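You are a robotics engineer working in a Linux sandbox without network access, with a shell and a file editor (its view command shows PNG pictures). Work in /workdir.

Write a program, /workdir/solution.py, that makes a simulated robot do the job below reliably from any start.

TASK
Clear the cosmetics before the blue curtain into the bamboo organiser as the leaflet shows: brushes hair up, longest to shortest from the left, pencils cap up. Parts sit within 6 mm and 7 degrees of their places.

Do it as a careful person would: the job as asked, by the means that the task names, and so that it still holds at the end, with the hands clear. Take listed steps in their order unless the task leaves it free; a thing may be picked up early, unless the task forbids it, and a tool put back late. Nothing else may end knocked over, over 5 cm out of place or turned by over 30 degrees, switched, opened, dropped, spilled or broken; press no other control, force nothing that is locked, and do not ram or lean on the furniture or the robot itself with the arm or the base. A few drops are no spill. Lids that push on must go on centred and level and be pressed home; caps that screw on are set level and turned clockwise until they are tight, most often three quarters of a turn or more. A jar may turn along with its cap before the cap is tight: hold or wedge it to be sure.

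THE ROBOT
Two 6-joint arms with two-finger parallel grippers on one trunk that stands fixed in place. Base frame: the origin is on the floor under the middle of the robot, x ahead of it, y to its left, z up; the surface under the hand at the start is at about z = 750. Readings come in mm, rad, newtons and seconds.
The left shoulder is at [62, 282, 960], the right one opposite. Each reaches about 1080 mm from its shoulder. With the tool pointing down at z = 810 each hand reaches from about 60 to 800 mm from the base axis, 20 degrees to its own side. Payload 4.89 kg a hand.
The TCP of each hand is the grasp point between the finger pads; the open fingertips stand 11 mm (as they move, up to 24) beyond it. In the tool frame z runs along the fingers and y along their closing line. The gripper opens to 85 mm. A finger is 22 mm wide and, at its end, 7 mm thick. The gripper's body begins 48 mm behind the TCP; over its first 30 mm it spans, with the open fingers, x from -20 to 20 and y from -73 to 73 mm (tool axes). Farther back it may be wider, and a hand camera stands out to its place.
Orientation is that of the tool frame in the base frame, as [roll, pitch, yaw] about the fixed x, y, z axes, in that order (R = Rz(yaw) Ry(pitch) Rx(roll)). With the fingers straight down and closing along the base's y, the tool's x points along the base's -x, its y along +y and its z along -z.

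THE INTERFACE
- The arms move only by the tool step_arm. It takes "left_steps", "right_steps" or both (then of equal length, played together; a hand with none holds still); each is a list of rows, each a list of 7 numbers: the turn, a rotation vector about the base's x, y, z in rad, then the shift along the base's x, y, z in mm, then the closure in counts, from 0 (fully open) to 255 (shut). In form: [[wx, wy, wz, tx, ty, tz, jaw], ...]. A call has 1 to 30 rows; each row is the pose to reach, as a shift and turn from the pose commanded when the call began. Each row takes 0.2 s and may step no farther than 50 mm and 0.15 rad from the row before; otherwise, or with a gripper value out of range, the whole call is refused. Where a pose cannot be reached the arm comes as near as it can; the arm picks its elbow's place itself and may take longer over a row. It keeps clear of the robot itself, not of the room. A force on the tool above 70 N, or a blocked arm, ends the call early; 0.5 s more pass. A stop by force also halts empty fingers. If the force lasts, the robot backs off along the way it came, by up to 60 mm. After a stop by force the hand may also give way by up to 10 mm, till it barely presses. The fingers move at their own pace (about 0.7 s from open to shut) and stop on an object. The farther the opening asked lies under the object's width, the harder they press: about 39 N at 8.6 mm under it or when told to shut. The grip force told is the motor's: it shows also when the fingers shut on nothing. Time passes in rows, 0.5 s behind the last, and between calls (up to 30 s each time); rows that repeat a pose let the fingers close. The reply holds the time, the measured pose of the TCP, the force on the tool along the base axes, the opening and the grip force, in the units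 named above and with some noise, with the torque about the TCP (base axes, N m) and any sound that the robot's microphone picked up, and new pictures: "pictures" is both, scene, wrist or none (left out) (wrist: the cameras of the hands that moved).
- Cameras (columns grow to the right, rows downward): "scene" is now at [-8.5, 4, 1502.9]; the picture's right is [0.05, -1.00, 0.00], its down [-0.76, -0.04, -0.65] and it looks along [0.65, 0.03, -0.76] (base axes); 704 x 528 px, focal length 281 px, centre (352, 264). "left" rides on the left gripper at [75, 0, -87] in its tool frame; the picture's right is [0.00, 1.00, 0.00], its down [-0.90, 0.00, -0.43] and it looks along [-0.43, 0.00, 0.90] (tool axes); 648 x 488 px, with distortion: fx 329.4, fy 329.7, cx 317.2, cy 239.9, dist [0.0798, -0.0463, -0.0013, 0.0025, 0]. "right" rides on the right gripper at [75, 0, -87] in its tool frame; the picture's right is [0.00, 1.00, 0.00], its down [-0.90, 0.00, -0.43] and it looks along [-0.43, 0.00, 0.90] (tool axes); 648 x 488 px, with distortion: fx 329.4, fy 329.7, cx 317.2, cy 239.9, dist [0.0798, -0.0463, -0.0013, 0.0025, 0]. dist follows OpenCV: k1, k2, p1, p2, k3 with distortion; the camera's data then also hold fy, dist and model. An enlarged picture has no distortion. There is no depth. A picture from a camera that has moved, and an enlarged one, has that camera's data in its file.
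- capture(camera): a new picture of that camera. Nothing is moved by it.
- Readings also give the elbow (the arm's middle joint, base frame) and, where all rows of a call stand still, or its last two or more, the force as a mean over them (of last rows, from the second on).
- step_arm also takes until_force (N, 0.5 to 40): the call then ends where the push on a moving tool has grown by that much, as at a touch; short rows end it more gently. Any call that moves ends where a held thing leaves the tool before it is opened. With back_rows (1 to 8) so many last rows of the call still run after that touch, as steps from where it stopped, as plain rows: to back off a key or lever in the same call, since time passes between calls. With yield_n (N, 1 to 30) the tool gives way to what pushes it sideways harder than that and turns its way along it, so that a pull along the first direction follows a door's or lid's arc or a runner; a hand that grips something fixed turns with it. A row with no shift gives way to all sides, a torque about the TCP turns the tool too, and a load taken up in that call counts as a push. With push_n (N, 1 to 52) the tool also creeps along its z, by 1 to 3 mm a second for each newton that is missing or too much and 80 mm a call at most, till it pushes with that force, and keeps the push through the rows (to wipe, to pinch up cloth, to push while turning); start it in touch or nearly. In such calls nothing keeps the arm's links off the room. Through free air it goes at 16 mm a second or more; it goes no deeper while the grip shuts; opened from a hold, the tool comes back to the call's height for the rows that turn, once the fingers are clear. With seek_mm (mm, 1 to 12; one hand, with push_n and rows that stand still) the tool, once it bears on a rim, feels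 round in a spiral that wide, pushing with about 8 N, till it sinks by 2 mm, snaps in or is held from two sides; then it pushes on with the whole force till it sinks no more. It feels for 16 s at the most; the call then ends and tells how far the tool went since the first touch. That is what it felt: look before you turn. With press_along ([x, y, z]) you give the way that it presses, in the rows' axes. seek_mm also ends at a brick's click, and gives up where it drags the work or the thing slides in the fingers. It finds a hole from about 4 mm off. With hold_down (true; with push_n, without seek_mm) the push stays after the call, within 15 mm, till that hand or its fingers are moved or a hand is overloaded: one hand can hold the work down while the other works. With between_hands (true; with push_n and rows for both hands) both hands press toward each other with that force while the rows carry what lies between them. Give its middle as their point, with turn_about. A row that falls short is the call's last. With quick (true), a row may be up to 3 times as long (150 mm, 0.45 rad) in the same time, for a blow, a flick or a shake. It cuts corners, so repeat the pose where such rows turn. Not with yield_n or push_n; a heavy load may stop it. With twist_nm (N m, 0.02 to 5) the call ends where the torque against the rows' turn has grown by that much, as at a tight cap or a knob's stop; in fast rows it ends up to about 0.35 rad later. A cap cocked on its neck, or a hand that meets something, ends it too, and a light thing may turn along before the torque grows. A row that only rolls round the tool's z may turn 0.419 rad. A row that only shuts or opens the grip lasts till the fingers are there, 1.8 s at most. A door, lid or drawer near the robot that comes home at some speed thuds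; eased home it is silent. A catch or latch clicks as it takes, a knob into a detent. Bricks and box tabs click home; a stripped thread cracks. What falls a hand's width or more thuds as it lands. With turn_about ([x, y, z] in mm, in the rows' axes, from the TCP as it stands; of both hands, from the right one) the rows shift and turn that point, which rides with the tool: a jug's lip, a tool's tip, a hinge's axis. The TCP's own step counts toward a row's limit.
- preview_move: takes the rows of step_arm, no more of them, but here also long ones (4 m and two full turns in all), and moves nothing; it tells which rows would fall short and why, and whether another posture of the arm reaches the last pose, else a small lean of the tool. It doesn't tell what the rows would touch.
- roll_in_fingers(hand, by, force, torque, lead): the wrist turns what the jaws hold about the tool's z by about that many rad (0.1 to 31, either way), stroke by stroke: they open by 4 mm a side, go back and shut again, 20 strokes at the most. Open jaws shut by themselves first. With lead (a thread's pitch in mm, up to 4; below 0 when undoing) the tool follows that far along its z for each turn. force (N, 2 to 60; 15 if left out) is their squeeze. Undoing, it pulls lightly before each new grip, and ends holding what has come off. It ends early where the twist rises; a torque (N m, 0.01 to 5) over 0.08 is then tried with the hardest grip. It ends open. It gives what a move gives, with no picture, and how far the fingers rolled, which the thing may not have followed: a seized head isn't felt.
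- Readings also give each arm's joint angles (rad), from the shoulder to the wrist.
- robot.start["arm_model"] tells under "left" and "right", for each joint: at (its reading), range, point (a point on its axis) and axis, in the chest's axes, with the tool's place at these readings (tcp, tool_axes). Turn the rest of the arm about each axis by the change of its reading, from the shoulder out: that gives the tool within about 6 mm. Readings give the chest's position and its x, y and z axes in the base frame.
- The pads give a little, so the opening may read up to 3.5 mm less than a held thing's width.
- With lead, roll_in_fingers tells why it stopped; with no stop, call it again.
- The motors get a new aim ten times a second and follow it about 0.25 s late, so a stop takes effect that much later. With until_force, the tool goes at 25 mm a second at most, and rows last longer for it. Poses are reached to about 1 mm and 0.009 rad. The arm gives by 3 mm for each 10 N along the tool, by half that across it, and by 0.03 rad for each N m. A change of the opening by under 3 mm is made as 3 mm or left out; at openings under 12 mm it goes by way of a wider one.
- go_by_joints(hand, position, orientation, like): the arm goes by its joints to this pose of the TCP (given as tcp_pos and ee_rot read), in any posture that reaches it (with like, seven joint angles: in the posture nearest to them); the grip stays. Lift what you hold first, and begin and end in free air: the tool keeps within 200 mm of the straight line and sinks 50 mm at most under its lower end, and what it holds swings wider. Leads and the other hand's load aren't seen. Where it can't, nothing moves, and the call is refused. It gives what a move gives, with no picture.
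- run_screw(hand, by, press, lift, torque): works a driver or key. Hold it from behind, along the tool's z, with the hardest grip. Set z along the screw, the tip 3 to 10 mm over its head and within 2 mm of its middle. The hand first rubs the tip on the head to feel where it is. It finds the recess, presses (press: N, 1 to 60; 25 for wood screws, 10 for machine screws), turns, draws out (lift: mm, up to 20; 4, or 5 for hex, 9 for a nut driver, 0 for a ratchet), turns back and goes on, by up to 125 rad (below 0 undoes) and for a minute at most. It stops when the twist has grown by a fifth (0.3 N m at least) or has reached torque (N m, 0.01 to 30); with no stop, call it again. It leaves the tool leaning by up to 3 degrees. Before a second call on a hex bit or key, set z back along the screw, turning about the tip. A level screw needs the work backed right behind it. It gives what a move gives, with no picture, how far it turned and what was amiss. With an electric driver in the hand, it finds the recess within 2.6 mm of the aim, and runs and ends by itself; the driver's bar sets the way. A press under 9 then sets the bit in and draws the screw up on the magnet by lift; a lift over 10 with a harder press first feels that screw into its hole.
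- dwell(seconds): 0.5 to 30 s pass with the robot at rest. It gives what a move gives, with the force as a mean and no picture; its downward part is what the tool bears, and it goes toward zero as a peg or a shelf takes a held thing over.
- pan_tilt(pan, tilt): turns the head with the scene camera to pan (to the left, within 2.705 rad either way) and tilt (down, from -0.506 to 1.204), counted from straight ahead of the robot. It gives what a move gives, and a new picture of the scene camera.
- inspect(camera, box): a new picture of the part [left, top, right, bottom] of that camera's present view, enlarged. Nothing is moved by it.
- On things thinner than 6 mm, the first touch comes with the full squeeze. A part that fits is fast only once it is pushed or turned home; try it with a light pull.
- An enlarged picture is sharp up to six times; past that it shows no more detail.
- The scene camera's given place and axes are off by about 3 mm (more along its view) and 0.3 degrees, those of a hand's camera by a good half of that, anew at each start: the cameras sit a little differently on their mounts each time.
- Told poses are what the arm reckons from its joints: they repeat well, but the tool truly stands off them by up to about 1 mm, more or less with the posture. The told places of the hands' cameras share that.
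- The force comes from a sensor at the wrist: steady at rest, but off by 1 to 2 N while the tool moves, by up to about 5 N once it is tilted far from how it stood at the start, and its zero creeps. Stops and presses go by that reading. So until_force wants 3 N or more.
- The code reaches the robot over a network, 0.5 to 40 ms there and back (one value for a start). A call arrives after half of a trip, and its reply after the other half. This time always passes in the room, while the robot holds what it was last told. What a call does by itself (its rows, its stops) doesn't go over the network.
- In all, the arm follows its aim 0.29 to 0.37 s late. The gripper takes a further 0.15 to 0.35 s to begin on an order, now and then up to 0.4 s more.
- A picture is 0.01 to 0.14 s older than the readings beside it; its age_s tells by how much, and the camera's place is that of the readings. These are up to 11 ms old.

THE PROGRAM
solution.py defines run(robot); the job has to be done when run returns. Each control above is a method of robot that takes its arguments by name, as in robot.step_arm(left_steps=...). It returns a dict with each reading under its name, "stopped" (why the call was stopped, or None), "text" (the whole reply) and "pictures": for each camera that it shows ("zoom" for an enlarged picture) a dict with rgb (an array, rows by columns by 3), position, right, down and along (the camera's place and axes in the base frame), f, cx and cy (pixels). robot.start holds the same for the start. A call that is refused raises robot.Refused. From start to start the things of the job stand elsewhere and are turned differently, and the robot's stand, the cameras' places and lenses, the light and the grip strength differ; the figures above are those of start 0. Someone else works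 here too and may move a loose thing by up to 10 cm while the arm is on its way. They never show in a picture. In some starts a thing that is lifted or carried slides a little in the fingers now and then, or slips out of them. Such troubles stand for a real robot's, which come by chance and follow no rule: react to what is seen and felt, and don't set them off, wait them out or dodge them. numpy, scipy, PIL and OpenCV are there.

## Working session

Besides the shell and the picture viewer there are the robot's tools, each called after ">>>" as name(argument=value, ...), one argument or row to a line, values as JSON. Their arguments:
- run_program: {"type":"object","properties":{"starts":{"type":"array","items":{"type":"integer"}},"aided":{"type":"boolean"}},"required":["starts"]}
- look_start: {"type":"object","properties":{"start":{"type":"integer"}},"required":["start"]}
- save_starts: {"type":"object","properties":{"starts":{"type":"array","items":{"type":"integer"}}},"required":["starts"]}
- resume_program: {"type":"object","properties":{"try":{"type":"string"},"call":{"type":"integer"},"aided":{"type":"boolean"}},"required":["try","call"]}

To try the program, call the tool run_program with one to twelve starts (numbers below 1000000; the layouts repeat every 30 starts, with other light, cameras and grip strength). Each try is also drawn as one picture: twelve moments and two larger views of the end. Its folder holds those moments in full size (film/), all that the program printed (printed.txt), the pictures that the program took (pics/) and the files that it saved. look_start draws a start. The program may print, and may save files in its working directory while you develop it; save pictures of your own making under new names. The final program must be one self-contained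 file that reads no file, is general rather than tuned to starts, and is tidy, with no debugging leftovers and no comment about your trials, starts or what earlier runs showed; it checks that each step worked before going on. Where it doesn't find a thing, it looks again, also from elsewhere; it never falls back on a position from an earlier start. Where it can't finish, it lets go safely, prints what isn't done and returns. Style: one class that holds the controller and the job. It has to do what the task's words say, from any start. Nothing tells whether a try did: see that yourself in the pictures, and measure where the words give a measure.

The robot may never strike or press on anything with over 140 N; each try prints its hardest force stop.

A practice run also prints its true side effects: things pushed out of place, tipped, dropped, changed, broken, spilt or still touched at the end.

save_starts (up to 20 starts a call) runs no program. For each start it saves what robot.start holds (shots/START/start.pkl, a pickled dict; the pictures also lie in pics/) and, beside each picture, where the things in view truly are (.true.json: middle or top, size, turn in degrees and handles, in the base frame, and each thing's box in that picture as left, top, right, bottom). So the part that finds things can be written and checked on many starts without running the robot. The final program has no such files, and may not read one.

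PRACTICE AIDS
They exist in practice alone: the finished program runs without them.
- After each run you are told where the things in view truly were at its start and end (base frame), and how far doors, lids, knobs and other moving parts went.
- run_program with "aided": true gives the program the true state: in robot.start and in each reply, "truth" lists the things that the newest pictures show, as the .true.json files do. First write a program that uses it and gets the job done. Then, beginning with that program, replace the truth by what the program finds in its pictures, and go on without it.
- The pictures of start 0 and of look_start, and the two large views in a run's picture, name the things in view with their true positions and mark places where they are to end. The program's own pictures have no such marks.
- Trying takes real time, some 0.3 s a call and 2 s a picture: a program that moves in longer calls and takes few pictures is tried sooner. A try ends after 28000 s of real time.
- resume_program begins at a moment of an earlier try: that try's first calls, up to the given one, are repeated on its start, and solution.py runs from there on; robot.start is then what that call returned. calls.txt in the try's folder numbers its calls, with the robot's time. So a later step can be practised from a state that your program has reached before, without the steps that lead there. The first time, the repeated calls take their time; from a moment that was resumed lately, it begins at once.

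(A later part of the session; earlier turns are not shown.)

>>> run_program(
  starts=[192,193,194,195,196,197,198,199,200,201,202,203],
  aided=true,
)

```text
start 192: the program ran to its end; ended at 975 s after 528 calls; force stops 0; side effects: none; picture: runs/028_start192/film.png
truly, at the start (base frame, mm): bamboo organiser middle [562.0, 365.0, 783.0], turned -90.0 degrees; face cream jar middle [696.0, -70.0, 770.0], turned -70.0 degrees; cleansing balm jar middle [698.0, -144.0, 767.0], turned -90.0 degrees; face powder jar middle [676.0, -216.0, 769.0], turned -100.0 degrees; foundation bottle middle [692.0, -18.0, 777.0], turned -84.0 degrees; toner bottle middle [540.0, -365.0, 827.0], turned -94.0 degrees; lotion pump bottle middle [721.0, -408.0, 822.0], turned 165.0 degrees; lip balm middle [533.0, 59.0, 757.0], turned -175.0 degrees; eyeliner pen middle [566.0, -171.0, 754.0], turned -14.0 degrees; eyebrow pencil middle [663.0, 163.0, 755.0], turned 69.0 degrees; lip liner middle [548.0, -6.0, 754.0], turned -179.0 degrees; powder brush middle [618.0, -101.0, 757.0], turned 120.0 degrees; eyeliner brush middle [604.0, 83.0, 753.0], turned -37.0 degrees; eyebrow brush middle [649.0, 19.0, 756.0], turned -85.0 degrees; blush brush middle [681.0, -285.0, 757.0], turned 163.0 degrees; lip brush middle [571.0, -266.0, 753.0], turned 150.0 degrees
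truly, at the end (base frame, mm): bamboo organiser middle [562.0, 365.0, 783.0], turned -90.0 degrees; face cream jar middle [512.0, 486.0, 776.0], turned -11.0 degrees; cleansing balm jar middle [512.0, 395.0, 773.0], turned -81.0 degrees; face powder jar middle [511.0, 308.0, 775.0], turned -60.0 degrees; foundation bottle middle [511.0, 233.0, 783.0], turned -90.0 degrees; toner bottle middle [614.0, 499.0, 833.0], turned -28.0 degrees; lotion pump bottle middle [615.0, 428.0, 828.0], turned -91.0 degrees; lip balm middle [588.0, 359.0, 792.0], turned -179.0 degrees; eyeliner pen middle [589.0, 310.0, 806.0], turned -180.0 degrees; powder brush middle [642.0, 370.0, 847.0], turned -180.0 degrees; eyeliner brush middle [642.0, 338.0, 842.0], turned -171.0 degrees; eyebrow brush middle [639.0, 307.0, 841.0], turned 180.0 degrees; blush brush middle [639.0, 276.0, 837.0], turned -150.0 degrees; lip brush middle [641.0, 245.0, 831.0], turned -150.0 degrees; eyeshadow brush middle [638.0, 212.0, 820.0], turned -171.0 degrees; toner cap middle [614.0, 499.0, 909.0], turned -28.0 degrees
truly, parts that move: lotion pump slides from 0 (shut) to 9 (open) mm: -0 at the start, -0 to -0 on the way, -0 at the end
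All is in the organiser.
t 975 calls 528 insert eyebrow pencil failed@344; lose eyebrow pencil@345

start 193: the program ran to its end; ended at 1495 s after 815 calls; force stops 0; side effects: purple curtain was pushed out of place; picture: runs/028_start193/film.png
truly, at the start (base frame, mm): bamboo organiser middle [512.0, 315.0, 783.0], turned -90.0 degrees; face cream jar middle [645.0, -120.0, 770.0], turned -70.0 degrees; cleansing balm jar middle [648.0, -194.0, 767.0], turned -90.0 degrees; face powder jar middle [626.0, -266.0, 769.0], turned -100.0 degrees; foundation bottle middle [642.0, -68.0, 777.0], turned -84.0 degrees; toner bottle middle [617.0, -440.0, 827.0], turned 177.0 degrees; lotion pump bottle middle [475.0, -425.0, 822.0], turned 59.0 degrees; lip balm middle [459.0, 21.0, 757.0], turned 174.0 degrees; eyeliner pen middle [463.0, -140.0, 754.0], turned -73.0 degrees; eyebrow pencil middle [605.0, 115.0, 755.0], turned 70.0 degrees; lip liner middle [453.0, -64.0, 754.0], turned -180.0 degrees; powder brush middle [568.0, -151.0, 757.0], turned 120.0 degrees; eyeliner brush middle [554.0, 33.0, 753.0], turned -37.0 degrees; eyebrow brush middle [599.0, -31.0, 756.0], turned -85.0 degrees; blush brush middle [631.0, -329.0, 757.0], turned 160.0 degrees; lip brush middle [496.0, -332.0, 753.0], turned 158.0 degrees
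truly, at the end (base frame, mm): bamboo organiser middle [512.0, 315.0, 783.0], turned -90.0 degrees; face cream jar middle [461.0, 436.0, 776.0], turned 0.0 degrees; cleansing balm jar middle [462.0, 344.0, 773.0], turned -89.0 degrees; face powder jar middle [462.0, 258.0, 775.0], turned -140.0 degrees; foundation bottle middle [462.0, 182.0, 783.0], turned -90.0 degrees; toner bottle middle [563.0, 447.0, 833.0], turned -104.0 degrees; lotion pump bottle middle [563.0, 377.0, 828.0], turned -90.0 degrees; lip balm middle [537.0, 310.0, 792.0], turned -180.0 degrees; eyeliner pen middle [538.0, 260.0, 806.0], turned -170.0 degrees; eyebrow pencil middle [538.0, 199.0, 795.0], turned -180.0 degrees; lip liner middle [538.0, 176.0, 798.0], turned -100.0 degrees; powder brush middle [592.0, 321.0, 847.0], turned -180.0 degrees; eyeliner brush middle [590.0, 285.0, 842.0], turned -159.0 degrees; eyebrow brush middle [590.0, 256.0, 841.0], turned 180.0 degrees; blush brush middle [590.0, 225.0, 837.0], turned -150.0 degrees; lip brush middle [586.0, 193.0, 831.0], turned -16.0 degrees
All is in the organiser.
t 1495 calls 815 insert powder brush failed@85; measure_organiser  failed@138; measure_organiser  failed@183; grasp lip brush failed@314; grasp lip brush failed@337; insert powder brush failed@444; noroute@513; lift_out powder brush failed@513; noroute@812

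start 194: the program ran to its end; ended at 1063 s after 563 calls; force stops 0; side effects: none; picture: runs/028_start194/film.png
truly, at the start (base frame, mm): bamboo organiser middle [612.0, 315.0, 783.0], turned -90.0 degrees; face cream jar middle [746.0, -120.0, 770.0], turned -70.0 degrees; cleansing balm jar middle [748.0, -193.0, 767.0], turned -90.0 degrees; face powder jar middle [726.0, -266.0, 769.0], turned -100.0 degrees; foundation bottle middle [742.0, -67.0, 777.0], turned -84.0 degrees; toner bottle middle [777.0, -411.0, 827.0], turned -102.0 degrees; lotion pump bottle middle [548.0, -447.0, 822.0], turned 10.0 degrees; lip balm middle [565.0, 16.0, 757.0], turned -176.0 degrees; eyeliner pen middle [565.0, -155.0, 754.0], turned -30.0 degrees; eyebrow pencil middle [704.0, 116.0, 755.0], turned 83.0 degrees; lip liner middle [621.0, -60.0, 754.0], turned -173.0 degrees; powder brush middle [668.0, -150.0, 757.0], turned 120.0 degrees; eyeliner brush middle [654.0, 33.0, 753.0], turned -43.0 degrees; eyebrow brush middle [699.0, -31.0, 756.0], turned -85.0 degrees; blush brush middle [731.0, -328.0, 757.0], turned 160.0 degrees; lip brush middle [637.0, -320.0, 753.0], turned 162.0 degrees
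truly, at the end (base frame, mm): bamboo organiser middle [612.0, 315.0, 783.0], turned -90.0 degrees; face cream jar middle [562.0, 438.0, 776.0], turned -11.0 degrees; cleansing balm jar middle [563.0, 346.0, 773.0], turned 2.0 degrees; face powder jar middle [562.0, 259.0, 775.0], turned -40.0 degrees; foundation bottle middle [561.0, 183.0, 783.0], turned -90.0 degrees; toner bottle middle [665.0, 449.0, 833.0], turned -51.0 degrees; lotion pump bottle middle [663.0, 379.0, 828.0], turned -87.0 degrees; lip balm middle [638.0, 310.0, 792.0], turned -180.0 degrees; eyeliner pen middle [639.0, 261.0, 806.0], turned -180.0 degrees; powder brush middle [693.0, 322.0, 847.0], turned 180.0 degrees; eyeliner brush middle [689.0, 283.0, 842.0], turned 180.0 degrees; eyebrow brush middle [689.0, 256.0, 841.0], turned -80.0 degrees; blush brush middle [689.0, 226.0, 837.0], turned -150.0 degrees; lip brush middle [692.0, 196.0, 831.0], turned -17.0 degrees; eyeshadow brush middle [686.0, 163.0, 820.0], turned 180.0 degrees; toner cap middle [665.0, 449.0, 909.0], turned -51.0 degrees
All is in the organiser.
t 1063 calls 563 lose lip brush@221

start 195: the program ran to its end; ended at 982 s after 537 calls; force stops 0; side effects: none; picture: runs/028_start195/film.png
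truly, at the start (base frame, mm): bamboo organiser middle [563.0, 417.0, 783.0], turned -90.0 degrees; face cream jar middle [710.0, -26.0, 770.0], turned -76.0 degrees; cleansing balm jar middle [705.0, -100.0, 767.0], turned -95.0 degrees; face powder jar middle [559.0, -344.0, 769.0], turned 22.0 degrees; foundation bottle middle [692.0, 32.0, 777.0], turned -84.0 degrees; toner bottle middle [693.0, -309.0, 827.0], turned 177.0 degrees; lotion pump bottle middle [668.0, -392.0, 822.0], turned 1.0 degrees; lip balm middle [599.0, 85.0, 757.0], turned -174.0 degrees; eyeliner pen middle [525.0, -25.0, 754.0], turned -48.0 degrees; eyebrow pencil middle [632.0, 212.0, 755.0], turned 58.0 degrees; lip liner middle [571.0, 40.0, 754.0], turned -173.0 degrees; powder brush middle [618.0, -51.0, 757.0], turned 120.0 degrees; eyeliner brush middle [604.0, 133.0, 753.0], turned -37.0 degrees; eyebrow brush middle [649.0, 69.0, 756.0], turned -85.0 degrees; blush brush middle [618.0, -201.0, 757.0], turned 155.0 degrees; lip brush middle [595.0, -217.0, 753.0], turned 153.0 degrees
truly, at the end (base frame, mm): bamboo organiser middle [563.0, 417.0, 783.0], turned -90.0 degrees; face cream jar middle [510.0, 538.0, 776.0], turned -6.0 degrees; cleansing balm jar middle [512.0, 445.0, 773.0], turned -130.0 degrees; face powder jar middle [512.0, 360.0, 775.0], turned 62.0 degrees; foundation bottle middle [512.0, 284.0, 783.0], turned -90.0 degrees; toner bottle middle [613.0, 552.0, 833.0], turned -82.0 degrees; lotion pump bottle middle [613.0, 481.0, 828.0], turned -86.0 degrees; lip balm middle [587.0, 413.0, 792.0], turned -171.0 degrees; eyeliner pen middle [588.0, 361.0, 806.0], turned -170.0 degrees; powder brush middle [644.0, 423.0, 847.0], turned -180.0 degrees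; eyeliner brush middle [641.0, 396.0, 842.0], turned -161.0 degrees; eyebrow brush middle [639.0, 359.0, 841.0], turned -180.0 degrees; blush brush middle [639.0, 328.0, 837.0], turned -139.0 degrees; lip brush middle [643.0, 297.0, 831.0], turned -150.0 degrees; eyeshadow brush middle [641.0, 265.0, 821.0], turned -172.0 degrees; toner cap middle [613.0, 552.0, 909.0], turned -82.0 degrees
All is in the organiser.
t 982 calls 537 lose lip brush@37; lift_out eyeliner brush failed@140

start 196: the program ran to its end; ended at 1048 s after 532 calls; force stops 0; side effects: none; picture: runs/028_start196/film.png
truly, at the start (base frame, mm): bamboo organiser middle [658.0, 417.0, 783.0], turned -90.0 degrees; face cream jar middle [796.0, -20.0, 770.0], turned -70.0 degrees; cleansing balm jar middle [798.0, -94.0, 767.0], turned -90.0 degrees; face powder jar middle [776.0, -166.0, 769.0], turned -100.0 degrees; foundation bottle middle [792.0, 32.0, 777.0], turned -84.0 degrees; toner bottle middle [784.0, -361.0, 827.0], turned -178.0 degrees; lotion pump bottle middle [705.0, -341.0, 822.0], turned -59.0 degrees; lip balm middle [614.0, 125.0, 757.0], turned 170.0 degrees; eyeliner pen middle [628.0, -149.0, 754.0], turned -17.0 degrees; eyebrow pencil middle [740.0, 210.0, 755.0], turned 68.0 degrees; lip liner middle [671.0, 40.0, 754.0], turned -173.0 degrees; powder brush middle [695.0, -63.0, 757.0], turned 114.0 degrees; eyeliner brush middle [704.0, 133.0, 753.0], turned -37.0 degrees; eyebrow brush middle [749.0, 69.0, 756.0], turned -85.0 degrees; blush brush middle [781.0, -229.0, 757.0], turned 160.0 degrees; lip brush middle [665.0, -245.0, 753.0], turned 160.0 degrees
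truly, at the end (base frame, mm): bamboo organiser middle [658.0, 417.0, 783.0], turned -90.0 degrees; face cream jar middle [607.0, 541.0, 776.0], turned -9.0 degrees; cleansing balm jar middle [608.0, 447.0, 773.0], turned -88.0 degrees; face powder jar middle [608.0, 361.0, 775.0], turned -60.0 degrees; foundation bottle middle [609.0, 286.0, 783.0], turned -90.0 degrees; toner bottle middle [784.0, -361.0, 827.0], turned -178.0 degrees; lotion pump bottle middle [709.0, 481.0, 828.0], turned -88.0 degrees; lip balm middle [683.0, 413.0, 792.0], turned -179.0 degrees; eyeliner pen middle [685.0, 364.0, 806.0], turned -179.0 degrees; powder brush middle [726.0, 423.0, 846.0], turned -180.0 degrees; eyeliner brush middle [732.0, 387.0, 842.0], turned -161.0 degrees; eyebrow brush middle [735.0, 360.0, 841.0], turned -130.0 degrees; blush brush middle [735.0, 330.0, 837.0], turned -150.0 degrees; lip brush middle [734.0, 294.0, 831.0], turned -150.0 degrees; eyeshadow brush middle [733.0, 266.0, 820.0], turned -171.0 degrees; lotion pump middle [711.0, 481.0, 913.0], slid to -0.0 (shut 0.0, open 9.0)
truly, parts that move: lotion pump slides from 0 (shut) to 9 (open) mm: -0 at the start, -0 to -0 on the way, -0 at the end
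Not done: toner bottle
t 1048 calls 532 lift_out powder brush failed@155; noplan toner bottle; noplan toner bottle; noplan toner bottle; noplan toner bottle; noplan toner bottle; noplan toner bottle; noplan toner bottle; noplan toner bottle

start 197: the program ran to its end; ended at 928 s after 509 calls; force stops 0; side effects: none; picture: runs/028_start197/film.png
truly, at the start (base frame, mm): bamboo organiser middle [662.0, 465.0, 783.0], turned -90.0 degrees; face cream jar middle [796.0, 30.0, 770.0], turned -70.0 degrees; cleansing balm jar middle [798.0, -44.0, 767.0], turned -90.0 degrees; face powder jar middle [776.0, -116.0, 769.0], turned -100.0 degrees; foundation bottle middle [792.0, 82.0, 777.0], turned -84.0 degrees; toner bottle middle [699.0, -269.0, 827.0], turned 27.0 degrees; lotion pump bottle middle [821.0, -286.0, 822.0], turned -74.0 degrees; lip balm middle [699.0, 135.0, 757.0], turned -174.0 degrees; eyeliner pen middle [601.0, -20.0, 754.0], turned -38.0 degrees; eyebrow pencil middle [745.0, 264.0, 755.0], turned 63.0 degrees; lip liner middle [671.0, 90.0, 754.0], turned -173.0 degrees; powder brush middle [687.0, -20.0, 757.0], turned 113.0 degrees; eyeliner brush middle [704.0, 183.0, 753.0], turned -37.0 degrees; eyebrow brush middle [749.0, 119.0, 756.0], turned -85.0 degrees; blush brush middle [781.0, -179.0, 757.0], turned 160.0 degrees; lip brush middle [704.0, -174.0, 753.0], turned 161.0 degrees
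truly, at the end (base frame, mm): bamboo organiser middle [662.0, 465.0, 783.0], turned -90.0 degrees; face cream jar middle [611.0, 586.0, 776.0], turned -10.0 degrees; cleansing balm jar middle [612.0, 495.0, 773.0], turned -159.0 degrees; face powder jar middle [613.0, 408.0, 775.0], turned -139.0 degrees; foundation bottle middle [612.0, 331.0, 783.0], turned -90.0 degrees; toner bottle middle [715.0, 598.0, 833.0], turned 77.0 degrees; lotion pump bottle middle [714.0, 529.0, 828.0], turned -89.0 degrees; lip balm middle [689.0, 460.0, 792.0], turned 180.0 degrees; eyeliner pen middle [689.0, 409.0, 806.0], turned 179.0 degrees; powder brush middle [744.0, 470.0, 847.0], turned 180.0 degrees; eyeliner brush middle [740.0, 434.0, 842.0], turned -170.0 degrees; eyebrow brush middle [740.0, 406.0, 841.0], turned -140.0 degrees; blush brush middle [739.0, 375.0, 837.0], turned -150.0 degrees; lip brush middle [742.0, 344.0, 831.0], turned -150.0 degrees; eyeshadow brush middle [737.0, 313.0, 820.0], turned -170.0 degrees; lotion pump middle [716.0, 529.0, 913.0], slid to -0.0 (shut 0.0, open 9.0)
truly, parts that move: lotion pump slides from 0 (shut) to 9 (open) mm: -0 at the start, -0 to -0 on the way, -0 at the end
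All is in the organiser.
t 928 calls 509

start 198: the program ran to its end; ended at 1059 s after 565 calls; force stops 0; side effects: none; picture: runs/028_start198/film.png
truly, at the start (base frame, mm): bamboo organiser middle [562.0, 265.0, 783.0], turned -90.0 degrees; face cream jar middle [472.0, 11.0, 770.0], turned -94.0 degrees; cleansing balm jar middle [698.0, -244.0, 767.0], turned -90.0 degrees; face powder jar middle [676.0, -316.0, 769.0], turned -100.0 degrees; foundation bottle middle [730.0, -162.0, 777.0], turned -81.0 degrees; toner bottle middle [740.0, -491.0, 827.0], turned -29.0 degrees; lotion pump bottle middle [558.0, -480.0, 822.0], turned 101.0 degrees; lip balm middle [599.0, -65.0, 757.0], turned -174.0 degrees; eyeliner pen middle [537.0, -175.0, 754.0], turned -40.0 degrees; eyebrow pencil middle [632.0, 63.0, 755.0], turned 60.0 degrees; lip liner middle [571.0, -110.0, 754.0], turned -173.0 degrees; powder brush middle [618.0, -201.0, 757.0], turned 120.0 degrees; eyeliner brush middle [604.0, -17.0, 753.0], turned -37.0 degrees; eyebrow brush middle [649.0, -81.0, 756.0], turned -85.0 degrees; blush brush middle [687.0, -380.0, 757.0], turned 169.0 degrees; lip brush middle [549.0, -370.0, 753.0], turned 141.0 degrees
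truly, at the end (base frame, mm): bamboo organiser middle [562.0, 265.0, 783.0], turned -90.0 degrees; face cream jar middle [512.0, 387.0, 776.0], turned -75.0 degrees; cleansing balm jar middle [512.0, 296.0, 773.0], turned 2.0 degrees; face powder jar middle [512.0, 209.0, 775.0], turned -20.0 degrees; foundation bottle middle [512.0, 133.0, 783.0], turned -91.0 degrees; toner bottle middle [615.0, 400.0, 833.0], turned 22.0 degrees; lotion pump bottle middle [615.0, 329.0, 828.0], turned -91.0 degrees; lip balm middle [588.0, 260.0, 792.0], turned 180.0 degrees; eyeliner pen middle [588.0, 210.0, 806.0], turned 180.0 degrees; powder brush middle [644.0, 270.0, 847.0], turned 180.0 degrees; eyeliner brush middle [643.0, 238.0, 842.0], turned -169.0 degrees; eyebrow brush middle [639.0, 207.0, 841.0], turned 179.0 degrees; blush brush middle [639.0, 176.0, 837.0], turned -160.0 degrees; lip brush middle [638.0, 141.0, 831.0], turned -160.0 degrees; eyeshadow brush middle [637.0, 113.0, 820.0], turned -171.0 degrees; toner cap middle [615.0, 400.0, 909.0], turned 22.0 degrees
All is in the organiser.
t 1059 calls 565

start 199: the program ran to its end; ended at 995 s after 530 calls; force stops 0; side effects: none; picture: runs/028_start199/film.png
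truly, at the start (base frame, mm): bamboo organiser middle [712.0, 365.0, 783.0], turned -90.0 degrees; face cream jar middle [846.0, -70.0, 770.0], turned -70.0 degrees; cleansing balm jar middle [848.0, -144.0, 767.0], turned -90.0 degrees; face powder jar middle [826.0, -216.0, 769.0], turned -100.0 degrees; foundation bottle middle [842.0, -18.0, 777.0], turned -84.0 degrees; toner bottle middle [793.0, -389.0, 827.0], turned 107.0 degrees; lotion pump bottle middle [697.0, -365.0, 822.0], turned -16.0 degrees; lip balm middle [659.0, 145.0, 757.0], turned -178.0 degrees; eyeliner pen middle [664.0, -161.0, 754.0], turned -55.0 degrees; eyebrow pencil middle [782.0, 162.0, 755.0], turned 58.0 degrees; lip liner middle [721.0, -10.0, 754.0], turned -173.0 degrees; powder brush middle [732.0, -114.0, 757.0], turned 109.0 degrees; eyeliner brush middle [754.0, 83.0, 753.0], turned -37.0 degrees; eyebrow brush middle [799.0, 19.0, 756.0], turned -85.0 degrees; blush brush middle [840.0, -286.0, 757.0], turned 158.0 degrees; lip brush middle [727.0, -270.0, 753.0], turned 145.0 degrees
truly, at the end (base frame, mm): bamboo organiser middle [712.0, 365.0, 783.0], turned -90.0 degrees; face cream jar middle [663.0, 488.0, 776.0], turned 0.0 degrees; cleansing balm jar middle [663.0, 397.0, 773.0], turned 1.0 degrees; face powder jar middle [661.0, 310.0, 775.0], turned -50.0 degrees; foundation bottle middle [661.0, 233.0, 783.0], turned -90.0 degrees; toner bottle middle [764.0, 500.0, 833.0], turned 158.0 degrees; lotion pump bottle middle [762.0, 429.0, 828.0], turned -87.0 degrees; lip balm middle [737.0, 361.0, 792.0], turned -172.0 degrees; eyeliner pen middle [737.0, 310.0, 806.0], turned -179.0 degrees; powder brush middle [794.0, 371.0, 847.0], turned -180.0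 degrees; eyeliner brush middle [784.0, 338.0, 842.0], turned 180.0 degrees; eyebrow brush middle [788.0, 307.0, 841.0], turned -150.0 degrees; blush brush middle [789.0, 276.0, 837.0], turned -151.0 degrees; lip brush middle [792.0, 246.0, 831.0], turned -150.0 degrees; eyeshadow brush middle [791.0, 213.0, 821.0], turned -170.0 degrees; face cream jar lid middle [663.0, 488.0, 799.0], turned 0.0 degrees
All is in the organiser.
t 995 calls 530

start 200: the program ran to its end; ended at 1001 s after 559 calls; force stops 0; side effects: none; picture: runs/028_start200/film.png
truly, at the start (base frame, mm): bamboo organiser middle [562.0, 365.0, 783.0], turned -90.0 degrees; face cream jar middle [696.0, -70.0, 770.0], turned -70.0 degrees; cleansing balm jar middle [698.0, -144.0, 767.0], turned -90.0 degrees; face powder jar middle [676.0, -216.0, 769.0], turned -100.0 degrees; foundation bottle middle [692.0, -18.0, 777.0], turned -84.0 degrees; toner bottle middle [719.0, -374.0, 827.0], turned -53.0 degrees; lotion pump bottle middle [569.0, -383.0, 822.0], turned 158.0 degrees; lip balm middle [599.0, 35.0, 757.0], turned -174.0 degrees; eyeliner pen middle [567.0, -169.0, 754.0], turned -18.0 degrees; eyebrow pencil middle [665.0, 161.0, 755.0], turned 82.0 degrees; lip liner middle [553.0, -12.0, 754.0], turned -176.0 degrees; powder brush middle [618.0, -101.0, 757.0], turned 120.0 degrees; eyeliner brush middle [604.0, 83.0, 753.0], turned -37.0 degrees; eyebrow brush middle [649.0, 19.0, 756.0], turned -85.0 degrees; blush brush middle [664.0, -274.0, 757.0], turned 165.0 degrees; lip brush middle [554.0, -285.0, 753.0], turned 153.0 degrees
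truly, at the end (base frame, mm): bamboo organiser middle [562.0, 365.0, 783.0], turned -90.0 degrees; face cream jar middle [511.0, 486.0, 776.0], turned -10.0 degrees; cleansing balm jar middle [512.0, 394.0, 773.0], turned -80.0 degrees; face powder jar middle [512.0, 309.0, 775.0], turned -140.0 degrees; foundation bottle middle [512.0, 232.0, 783.0], turned -90.0 degrees; toner bottle middle [614.0, 499.0, 833.0], turned 17.0 degrees; lotion pump bottle middle [614.0, 428.0, 828.0], turned -92.0 degrees; lip balm middle [588.0, 360.0, 792.0], turned -180.0 degrees; eyeliner pen middle [589.0, 310.0, 806.0], turned -179.0 degrees; powder brush middle [643.0, 371.0, 847.0], turned -180.0 degrees; eyeliner brush middle [642.0, 338.0, 842.0], turned -169.0 degrees; eyebrow brush middle [640.0, 307.0, 841.0], turned 180.0 degrees; blush brush middle [640.0, 276.0, 837.0], turned -149.0 degrees; lip brush middle [642.0, 245.0, 831.0], turned -150.0 degrees; eyeshadow brush middle [637.0, 214.0, 820.0], turned -171.0 degrees; toner cap middle [614.0, 499.0, 909.0], turned 17.0 degrees
All is in the organiser.
t 1001 calls 559 insert blush brush failed@206

start 201: the program ran to its end; ended at 1097 s after 581 calls; force stops 0; side effects: none; picture: runs/028_start201/film.png
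truly, at the start (base frame, mm): bamboo organiser middle [662.0, 365.0, 783.0], turned -90.0 degrees; face cream jar middle [807.0, -84.0, 770.0], turned -70.0 degrees; cleansing balm jar middle [640.0, -394.0, 767.0], turned 31.0 degrees; face powder jar middle [783.0, -216.0, 769.0], turned -94.0 degrees; foundation bottle middle [792.0, -18.0, 777.0], turned -84.0 degrees; toner bottle middle [825.0, -433.0, 827.0], turned -54.0 degrees; lotion pump bottle middle [831.0, -339.0, 822.0], turned -90.0 degrees; lip balm middle [699.0, 35.0, 757.0], turned -174.0 degrees; eyeliner pen middle [623.0, -146.0, 754.0], turned -20.0 degrees; eyebrow pencil middle [768.0, 162.0, 755.0], turned 65.0 degrees; lip liner middle [602.0, -11.0, 754.0], turned -178.0 degrees; powder brush middle [702.0, -105.0, 757.0], turned 113.0 degrees; eyeliner brush middle [704.0, 83.0, 753.0], turned -37.0 degrees; eyebrow brush middle [749.0, 19.0, 756.0], turned -85.0 degrees; blush brush middle [781.0, -279.0, 757.0], turned 160.0 degrees; lip brush middle [689.0, -277.0, 753.0], turned 147.0 degrees
truly, at the end (base frame, mm): bamboo organiser middle [662.0, 365.0, 783.0], turned -90.0 degrees; face cream jar middle [612.0, 487.0, 776.0], turned -29.0 degrees; cleansing balm jar middle [612.0, 396.0, 773.0], turned 98.0 degrees; face powder jar middle [612.0, 310.0, 775.0], turned -14.0 degrees; foundation bottle middle [613.0, 232.0, 783.0], turned -90.0 degrees; toner bottle middle [714.0, 499.0, 833.0], turned -23.0 degrees; lotion pump bottle middle [715.0, 430.0, 828.0], turned -88.0 degrees; lip balm middle [687.0, 360.0, 792.0], turned 176.0 degrees; eyeliner pen middle [687.0, 310.0, 806.0], turned -180.0 degrees; powder brush middle [744.0, 370.0, 847.0], turned 180.0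 degrees; eyeliner brush middle [743.0, 339.0, 842.0], turned -160.0 degrees; eyebrow brush middle [739.0, 307.0, 841.0], turned 179.0 degrees; blush brush middle [739.0, 276.0, 837.0], turned -140.0 degrees; lip brush middle [742.0, 245.0, 831.0], turned -15.0 degrees; eyeshadow brush middle [737.0, 215.0, 821.0], turned -171.0 degrees; toner cap middle [714.0, 499.0, 909.0], turned -23.0 degrees
truly, parts that move: lotion pump slides from 0 (shut) to 9 (open) mm: -0 at the start, -0 to -0 on the way, -0 at the end
All is in the organiser.
t 1097 calls 581 lose lip brush@221; insert eyebrow pencil failed@381; lose eyebrow pencil@382; insert lip liner failed@421; lose lip liner@422

start 202: the program ran to its end; ended at 994 s after 543 calls; force stops 0; side effects: none; picture: runs/028_start202/film.png
truly, at the start (base frame, mm): bamboo organiser middle [562.0, 315.0, 783.0], turned -90.0 degrees; face cream jar middle [480.0, 81.0, 770.0], turned 171.0 degrees; cleansing balm jar middle [698.0, -194.0, 767.0], turned -90.0 degrees; face powder jar middle [676.0, -266.0, 769.0], turned -100.0 degrees; foundation bottle middle [728.0, -98.0, 777.0], turned -88.0 degrees; toner bottle middle [639.0, -414.0, 827.0], turned -99.0 degrees; lotion pump bottle middle [514.0, -437.0, 822.0], turned 33.0 degrees; lip balm middle [599.0, -15.0, 757.0], turned -174.0 degrees; eyeliner pen middle [519.0, -184.0, 754.0], turned -36.0 degrees; eyebrow pencil middle [663.0, 106.0, 755.0], turned 77.0 degrees; lip liner middle [571.0, -60.0, 754.0], turned -173.0 degrees; powder brush middle [597.0, -164.0, 757.0], turned 111.0 degrees; eyeliner brush middle [604.0, 33.0, 753.0], turned -37.0 degrees; eyebrow brush middle [649.0, -31.0, 756.0], turned -85.0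 degrees; blush brush middle [681.0, -329.0, 757.0], turned 160.0 degrees; lip brush middle [550.0, -342.0, 753.0], turned 169.0 degrees
truly, at the end (base frame, mm): bamboo organiser middle [562.0, 315.0, 783.0], turned -90.0 degrees; face cream jar middle [511.0, 438.0, 776.0], turned -179.0 degrees; cleansing balm jar middle [512.0, 345.0, 773.0], turned -89.0 degrees; face powder jar middle [512.0, 259.0, 775.0], turned -59.0 degrees; foundation bottle middle [512.0, 183.0, 783.0], turned -90.0 degrees; toner bottle middle [614.0, 450.0, 833.0], turned 1.0 degrees; lotion pump bottle middle [613.0, 380.0, 828.0], turned -87.0 degrees; lip balm middle [589.0, 310.0, 792.0], turned 180.0 degrees; eyeliner pen middle [587.0, 261.0, 806.0], turned 180.0 degrees; powder brush middle [643.0, 321.0, 847.0], turned -180.0 degrees; eyeliner brush middle [639.0, 283.0, 842.0], turned 180.0 degrees; eyebrow brush middle [639.0, 258.0, 841.0], turned -80.0 degrees; blush brush middle [640.0, 227.0, 837.0], turned -150.0 degrees; lip brush middle [642.0, 196.0, 831.0], turned -150.0 degrees; eyeshadow brush middle [640.0, 166.0, 821.0], turned -170.0 degrees; toner cap middle [614.0, 450.0, 909.0], turned 1.0 degrees
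All is in the organiser.
t 994 calls 543

start 203: the program ran to its end; ended at 908 s after 477 calls; force stops 0; side effects: none; picture: runs/028_start203/film.png
truly, at the start (base frame, mm): bamboo organiser middle [662.0, 365.0, 783.0], turned -90.0 degrees; face cream jar middle [796.0, -70.0, 770.0], turned -70.0 degrees; cleansing balm jar middle [798.0, -144.0, 767.0], turned -90.0 degrees; face powder jar middle [776.0, -216.0, 769.0], turned -100.0 degrees; foundation bottle middle [792.0, -18.0, 777.0], turned -84.0 degrees; toner bottle middle [759.0, -419.0, 827.0], turned -64.0 degrees; lotion pump bottle middle [623.0, -365.0, 822.0], turned 118.0 degrees; lip balm middle [617.0, 71.0, 757.0], turned -150.0 degrees; eyeliner pen middle [611.0, -170.0, 754.0], turned -25.0 degrees; eyebrow pencil middle [732.0, 162.0, 755.0], turned 58.0 degrees; lip liner middle [658.0, -6.0, 754.0], turned -178.0 degrees; powder brush middle [677.0, -108.0, 757.0], turned 104.0 degrees; eyeliner brush middle [704.0, 83.0, 753.0], turned -37.0 degrees; eyebrow brush middle [749.0, 19.0, 756.0], turned -85.0 degrees; blush brush middle [778.0, -311.0, 757.0], turned -179.0 degrees; lip brush middle [631.0, -264.0, 753.0], turned 150.0 degrees
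truly, at the end (base frame, mm): bamboo organiser middle [662.0, 365.0, 783.0], turned -90.0 degrees; face cream jar middle [610.0, 487.0, 776.0], turned -11.0 degrees; cleansing balm jar middle [612.0, 394.0, 773.0], turned 4.0 degrees; face powder jar middle [612.0, 308.0, 775.0], turned -40.0 degrees; foundation bottle middle [612.0, 231.0, 783.0], turned -90.0 degrees; toner bottle middle [715.0, 499.0, 833.0], turned -14.0 degrees; lotion pump bottle middle [712.0, 428.0, 828.0], turned -94.0 degrees; lip balm middle [688.0, 359.0, 792.0], turned 180.0 degrees; eyeliner pen middle [687.0, 309.0, 806.0], turned -180.0 degrees; powder brush middle [743.0, 371.0, 847.0], turned 180.0 degrees; eyeliner brush middle [739.0, 343.0, 842.0], turned -171.0 degrees; eyebrow brush middle [738.0, 306.0, 841.0], turned 180.0 degrees; blush brush middle [738.0, 275.0, 837.0], turned -140.0 degrees; lip brush middle [736.0, 243.0, 831.0], turned -150.0 degrees; eyeshadow brush middle [741.0, 212.0, 821.0], turned -173.0 degrees; toner cap middle [715.0, 499.0, 909.0], turned -14.0 degrees
All is in the organiser.
t 908 calls 477
```

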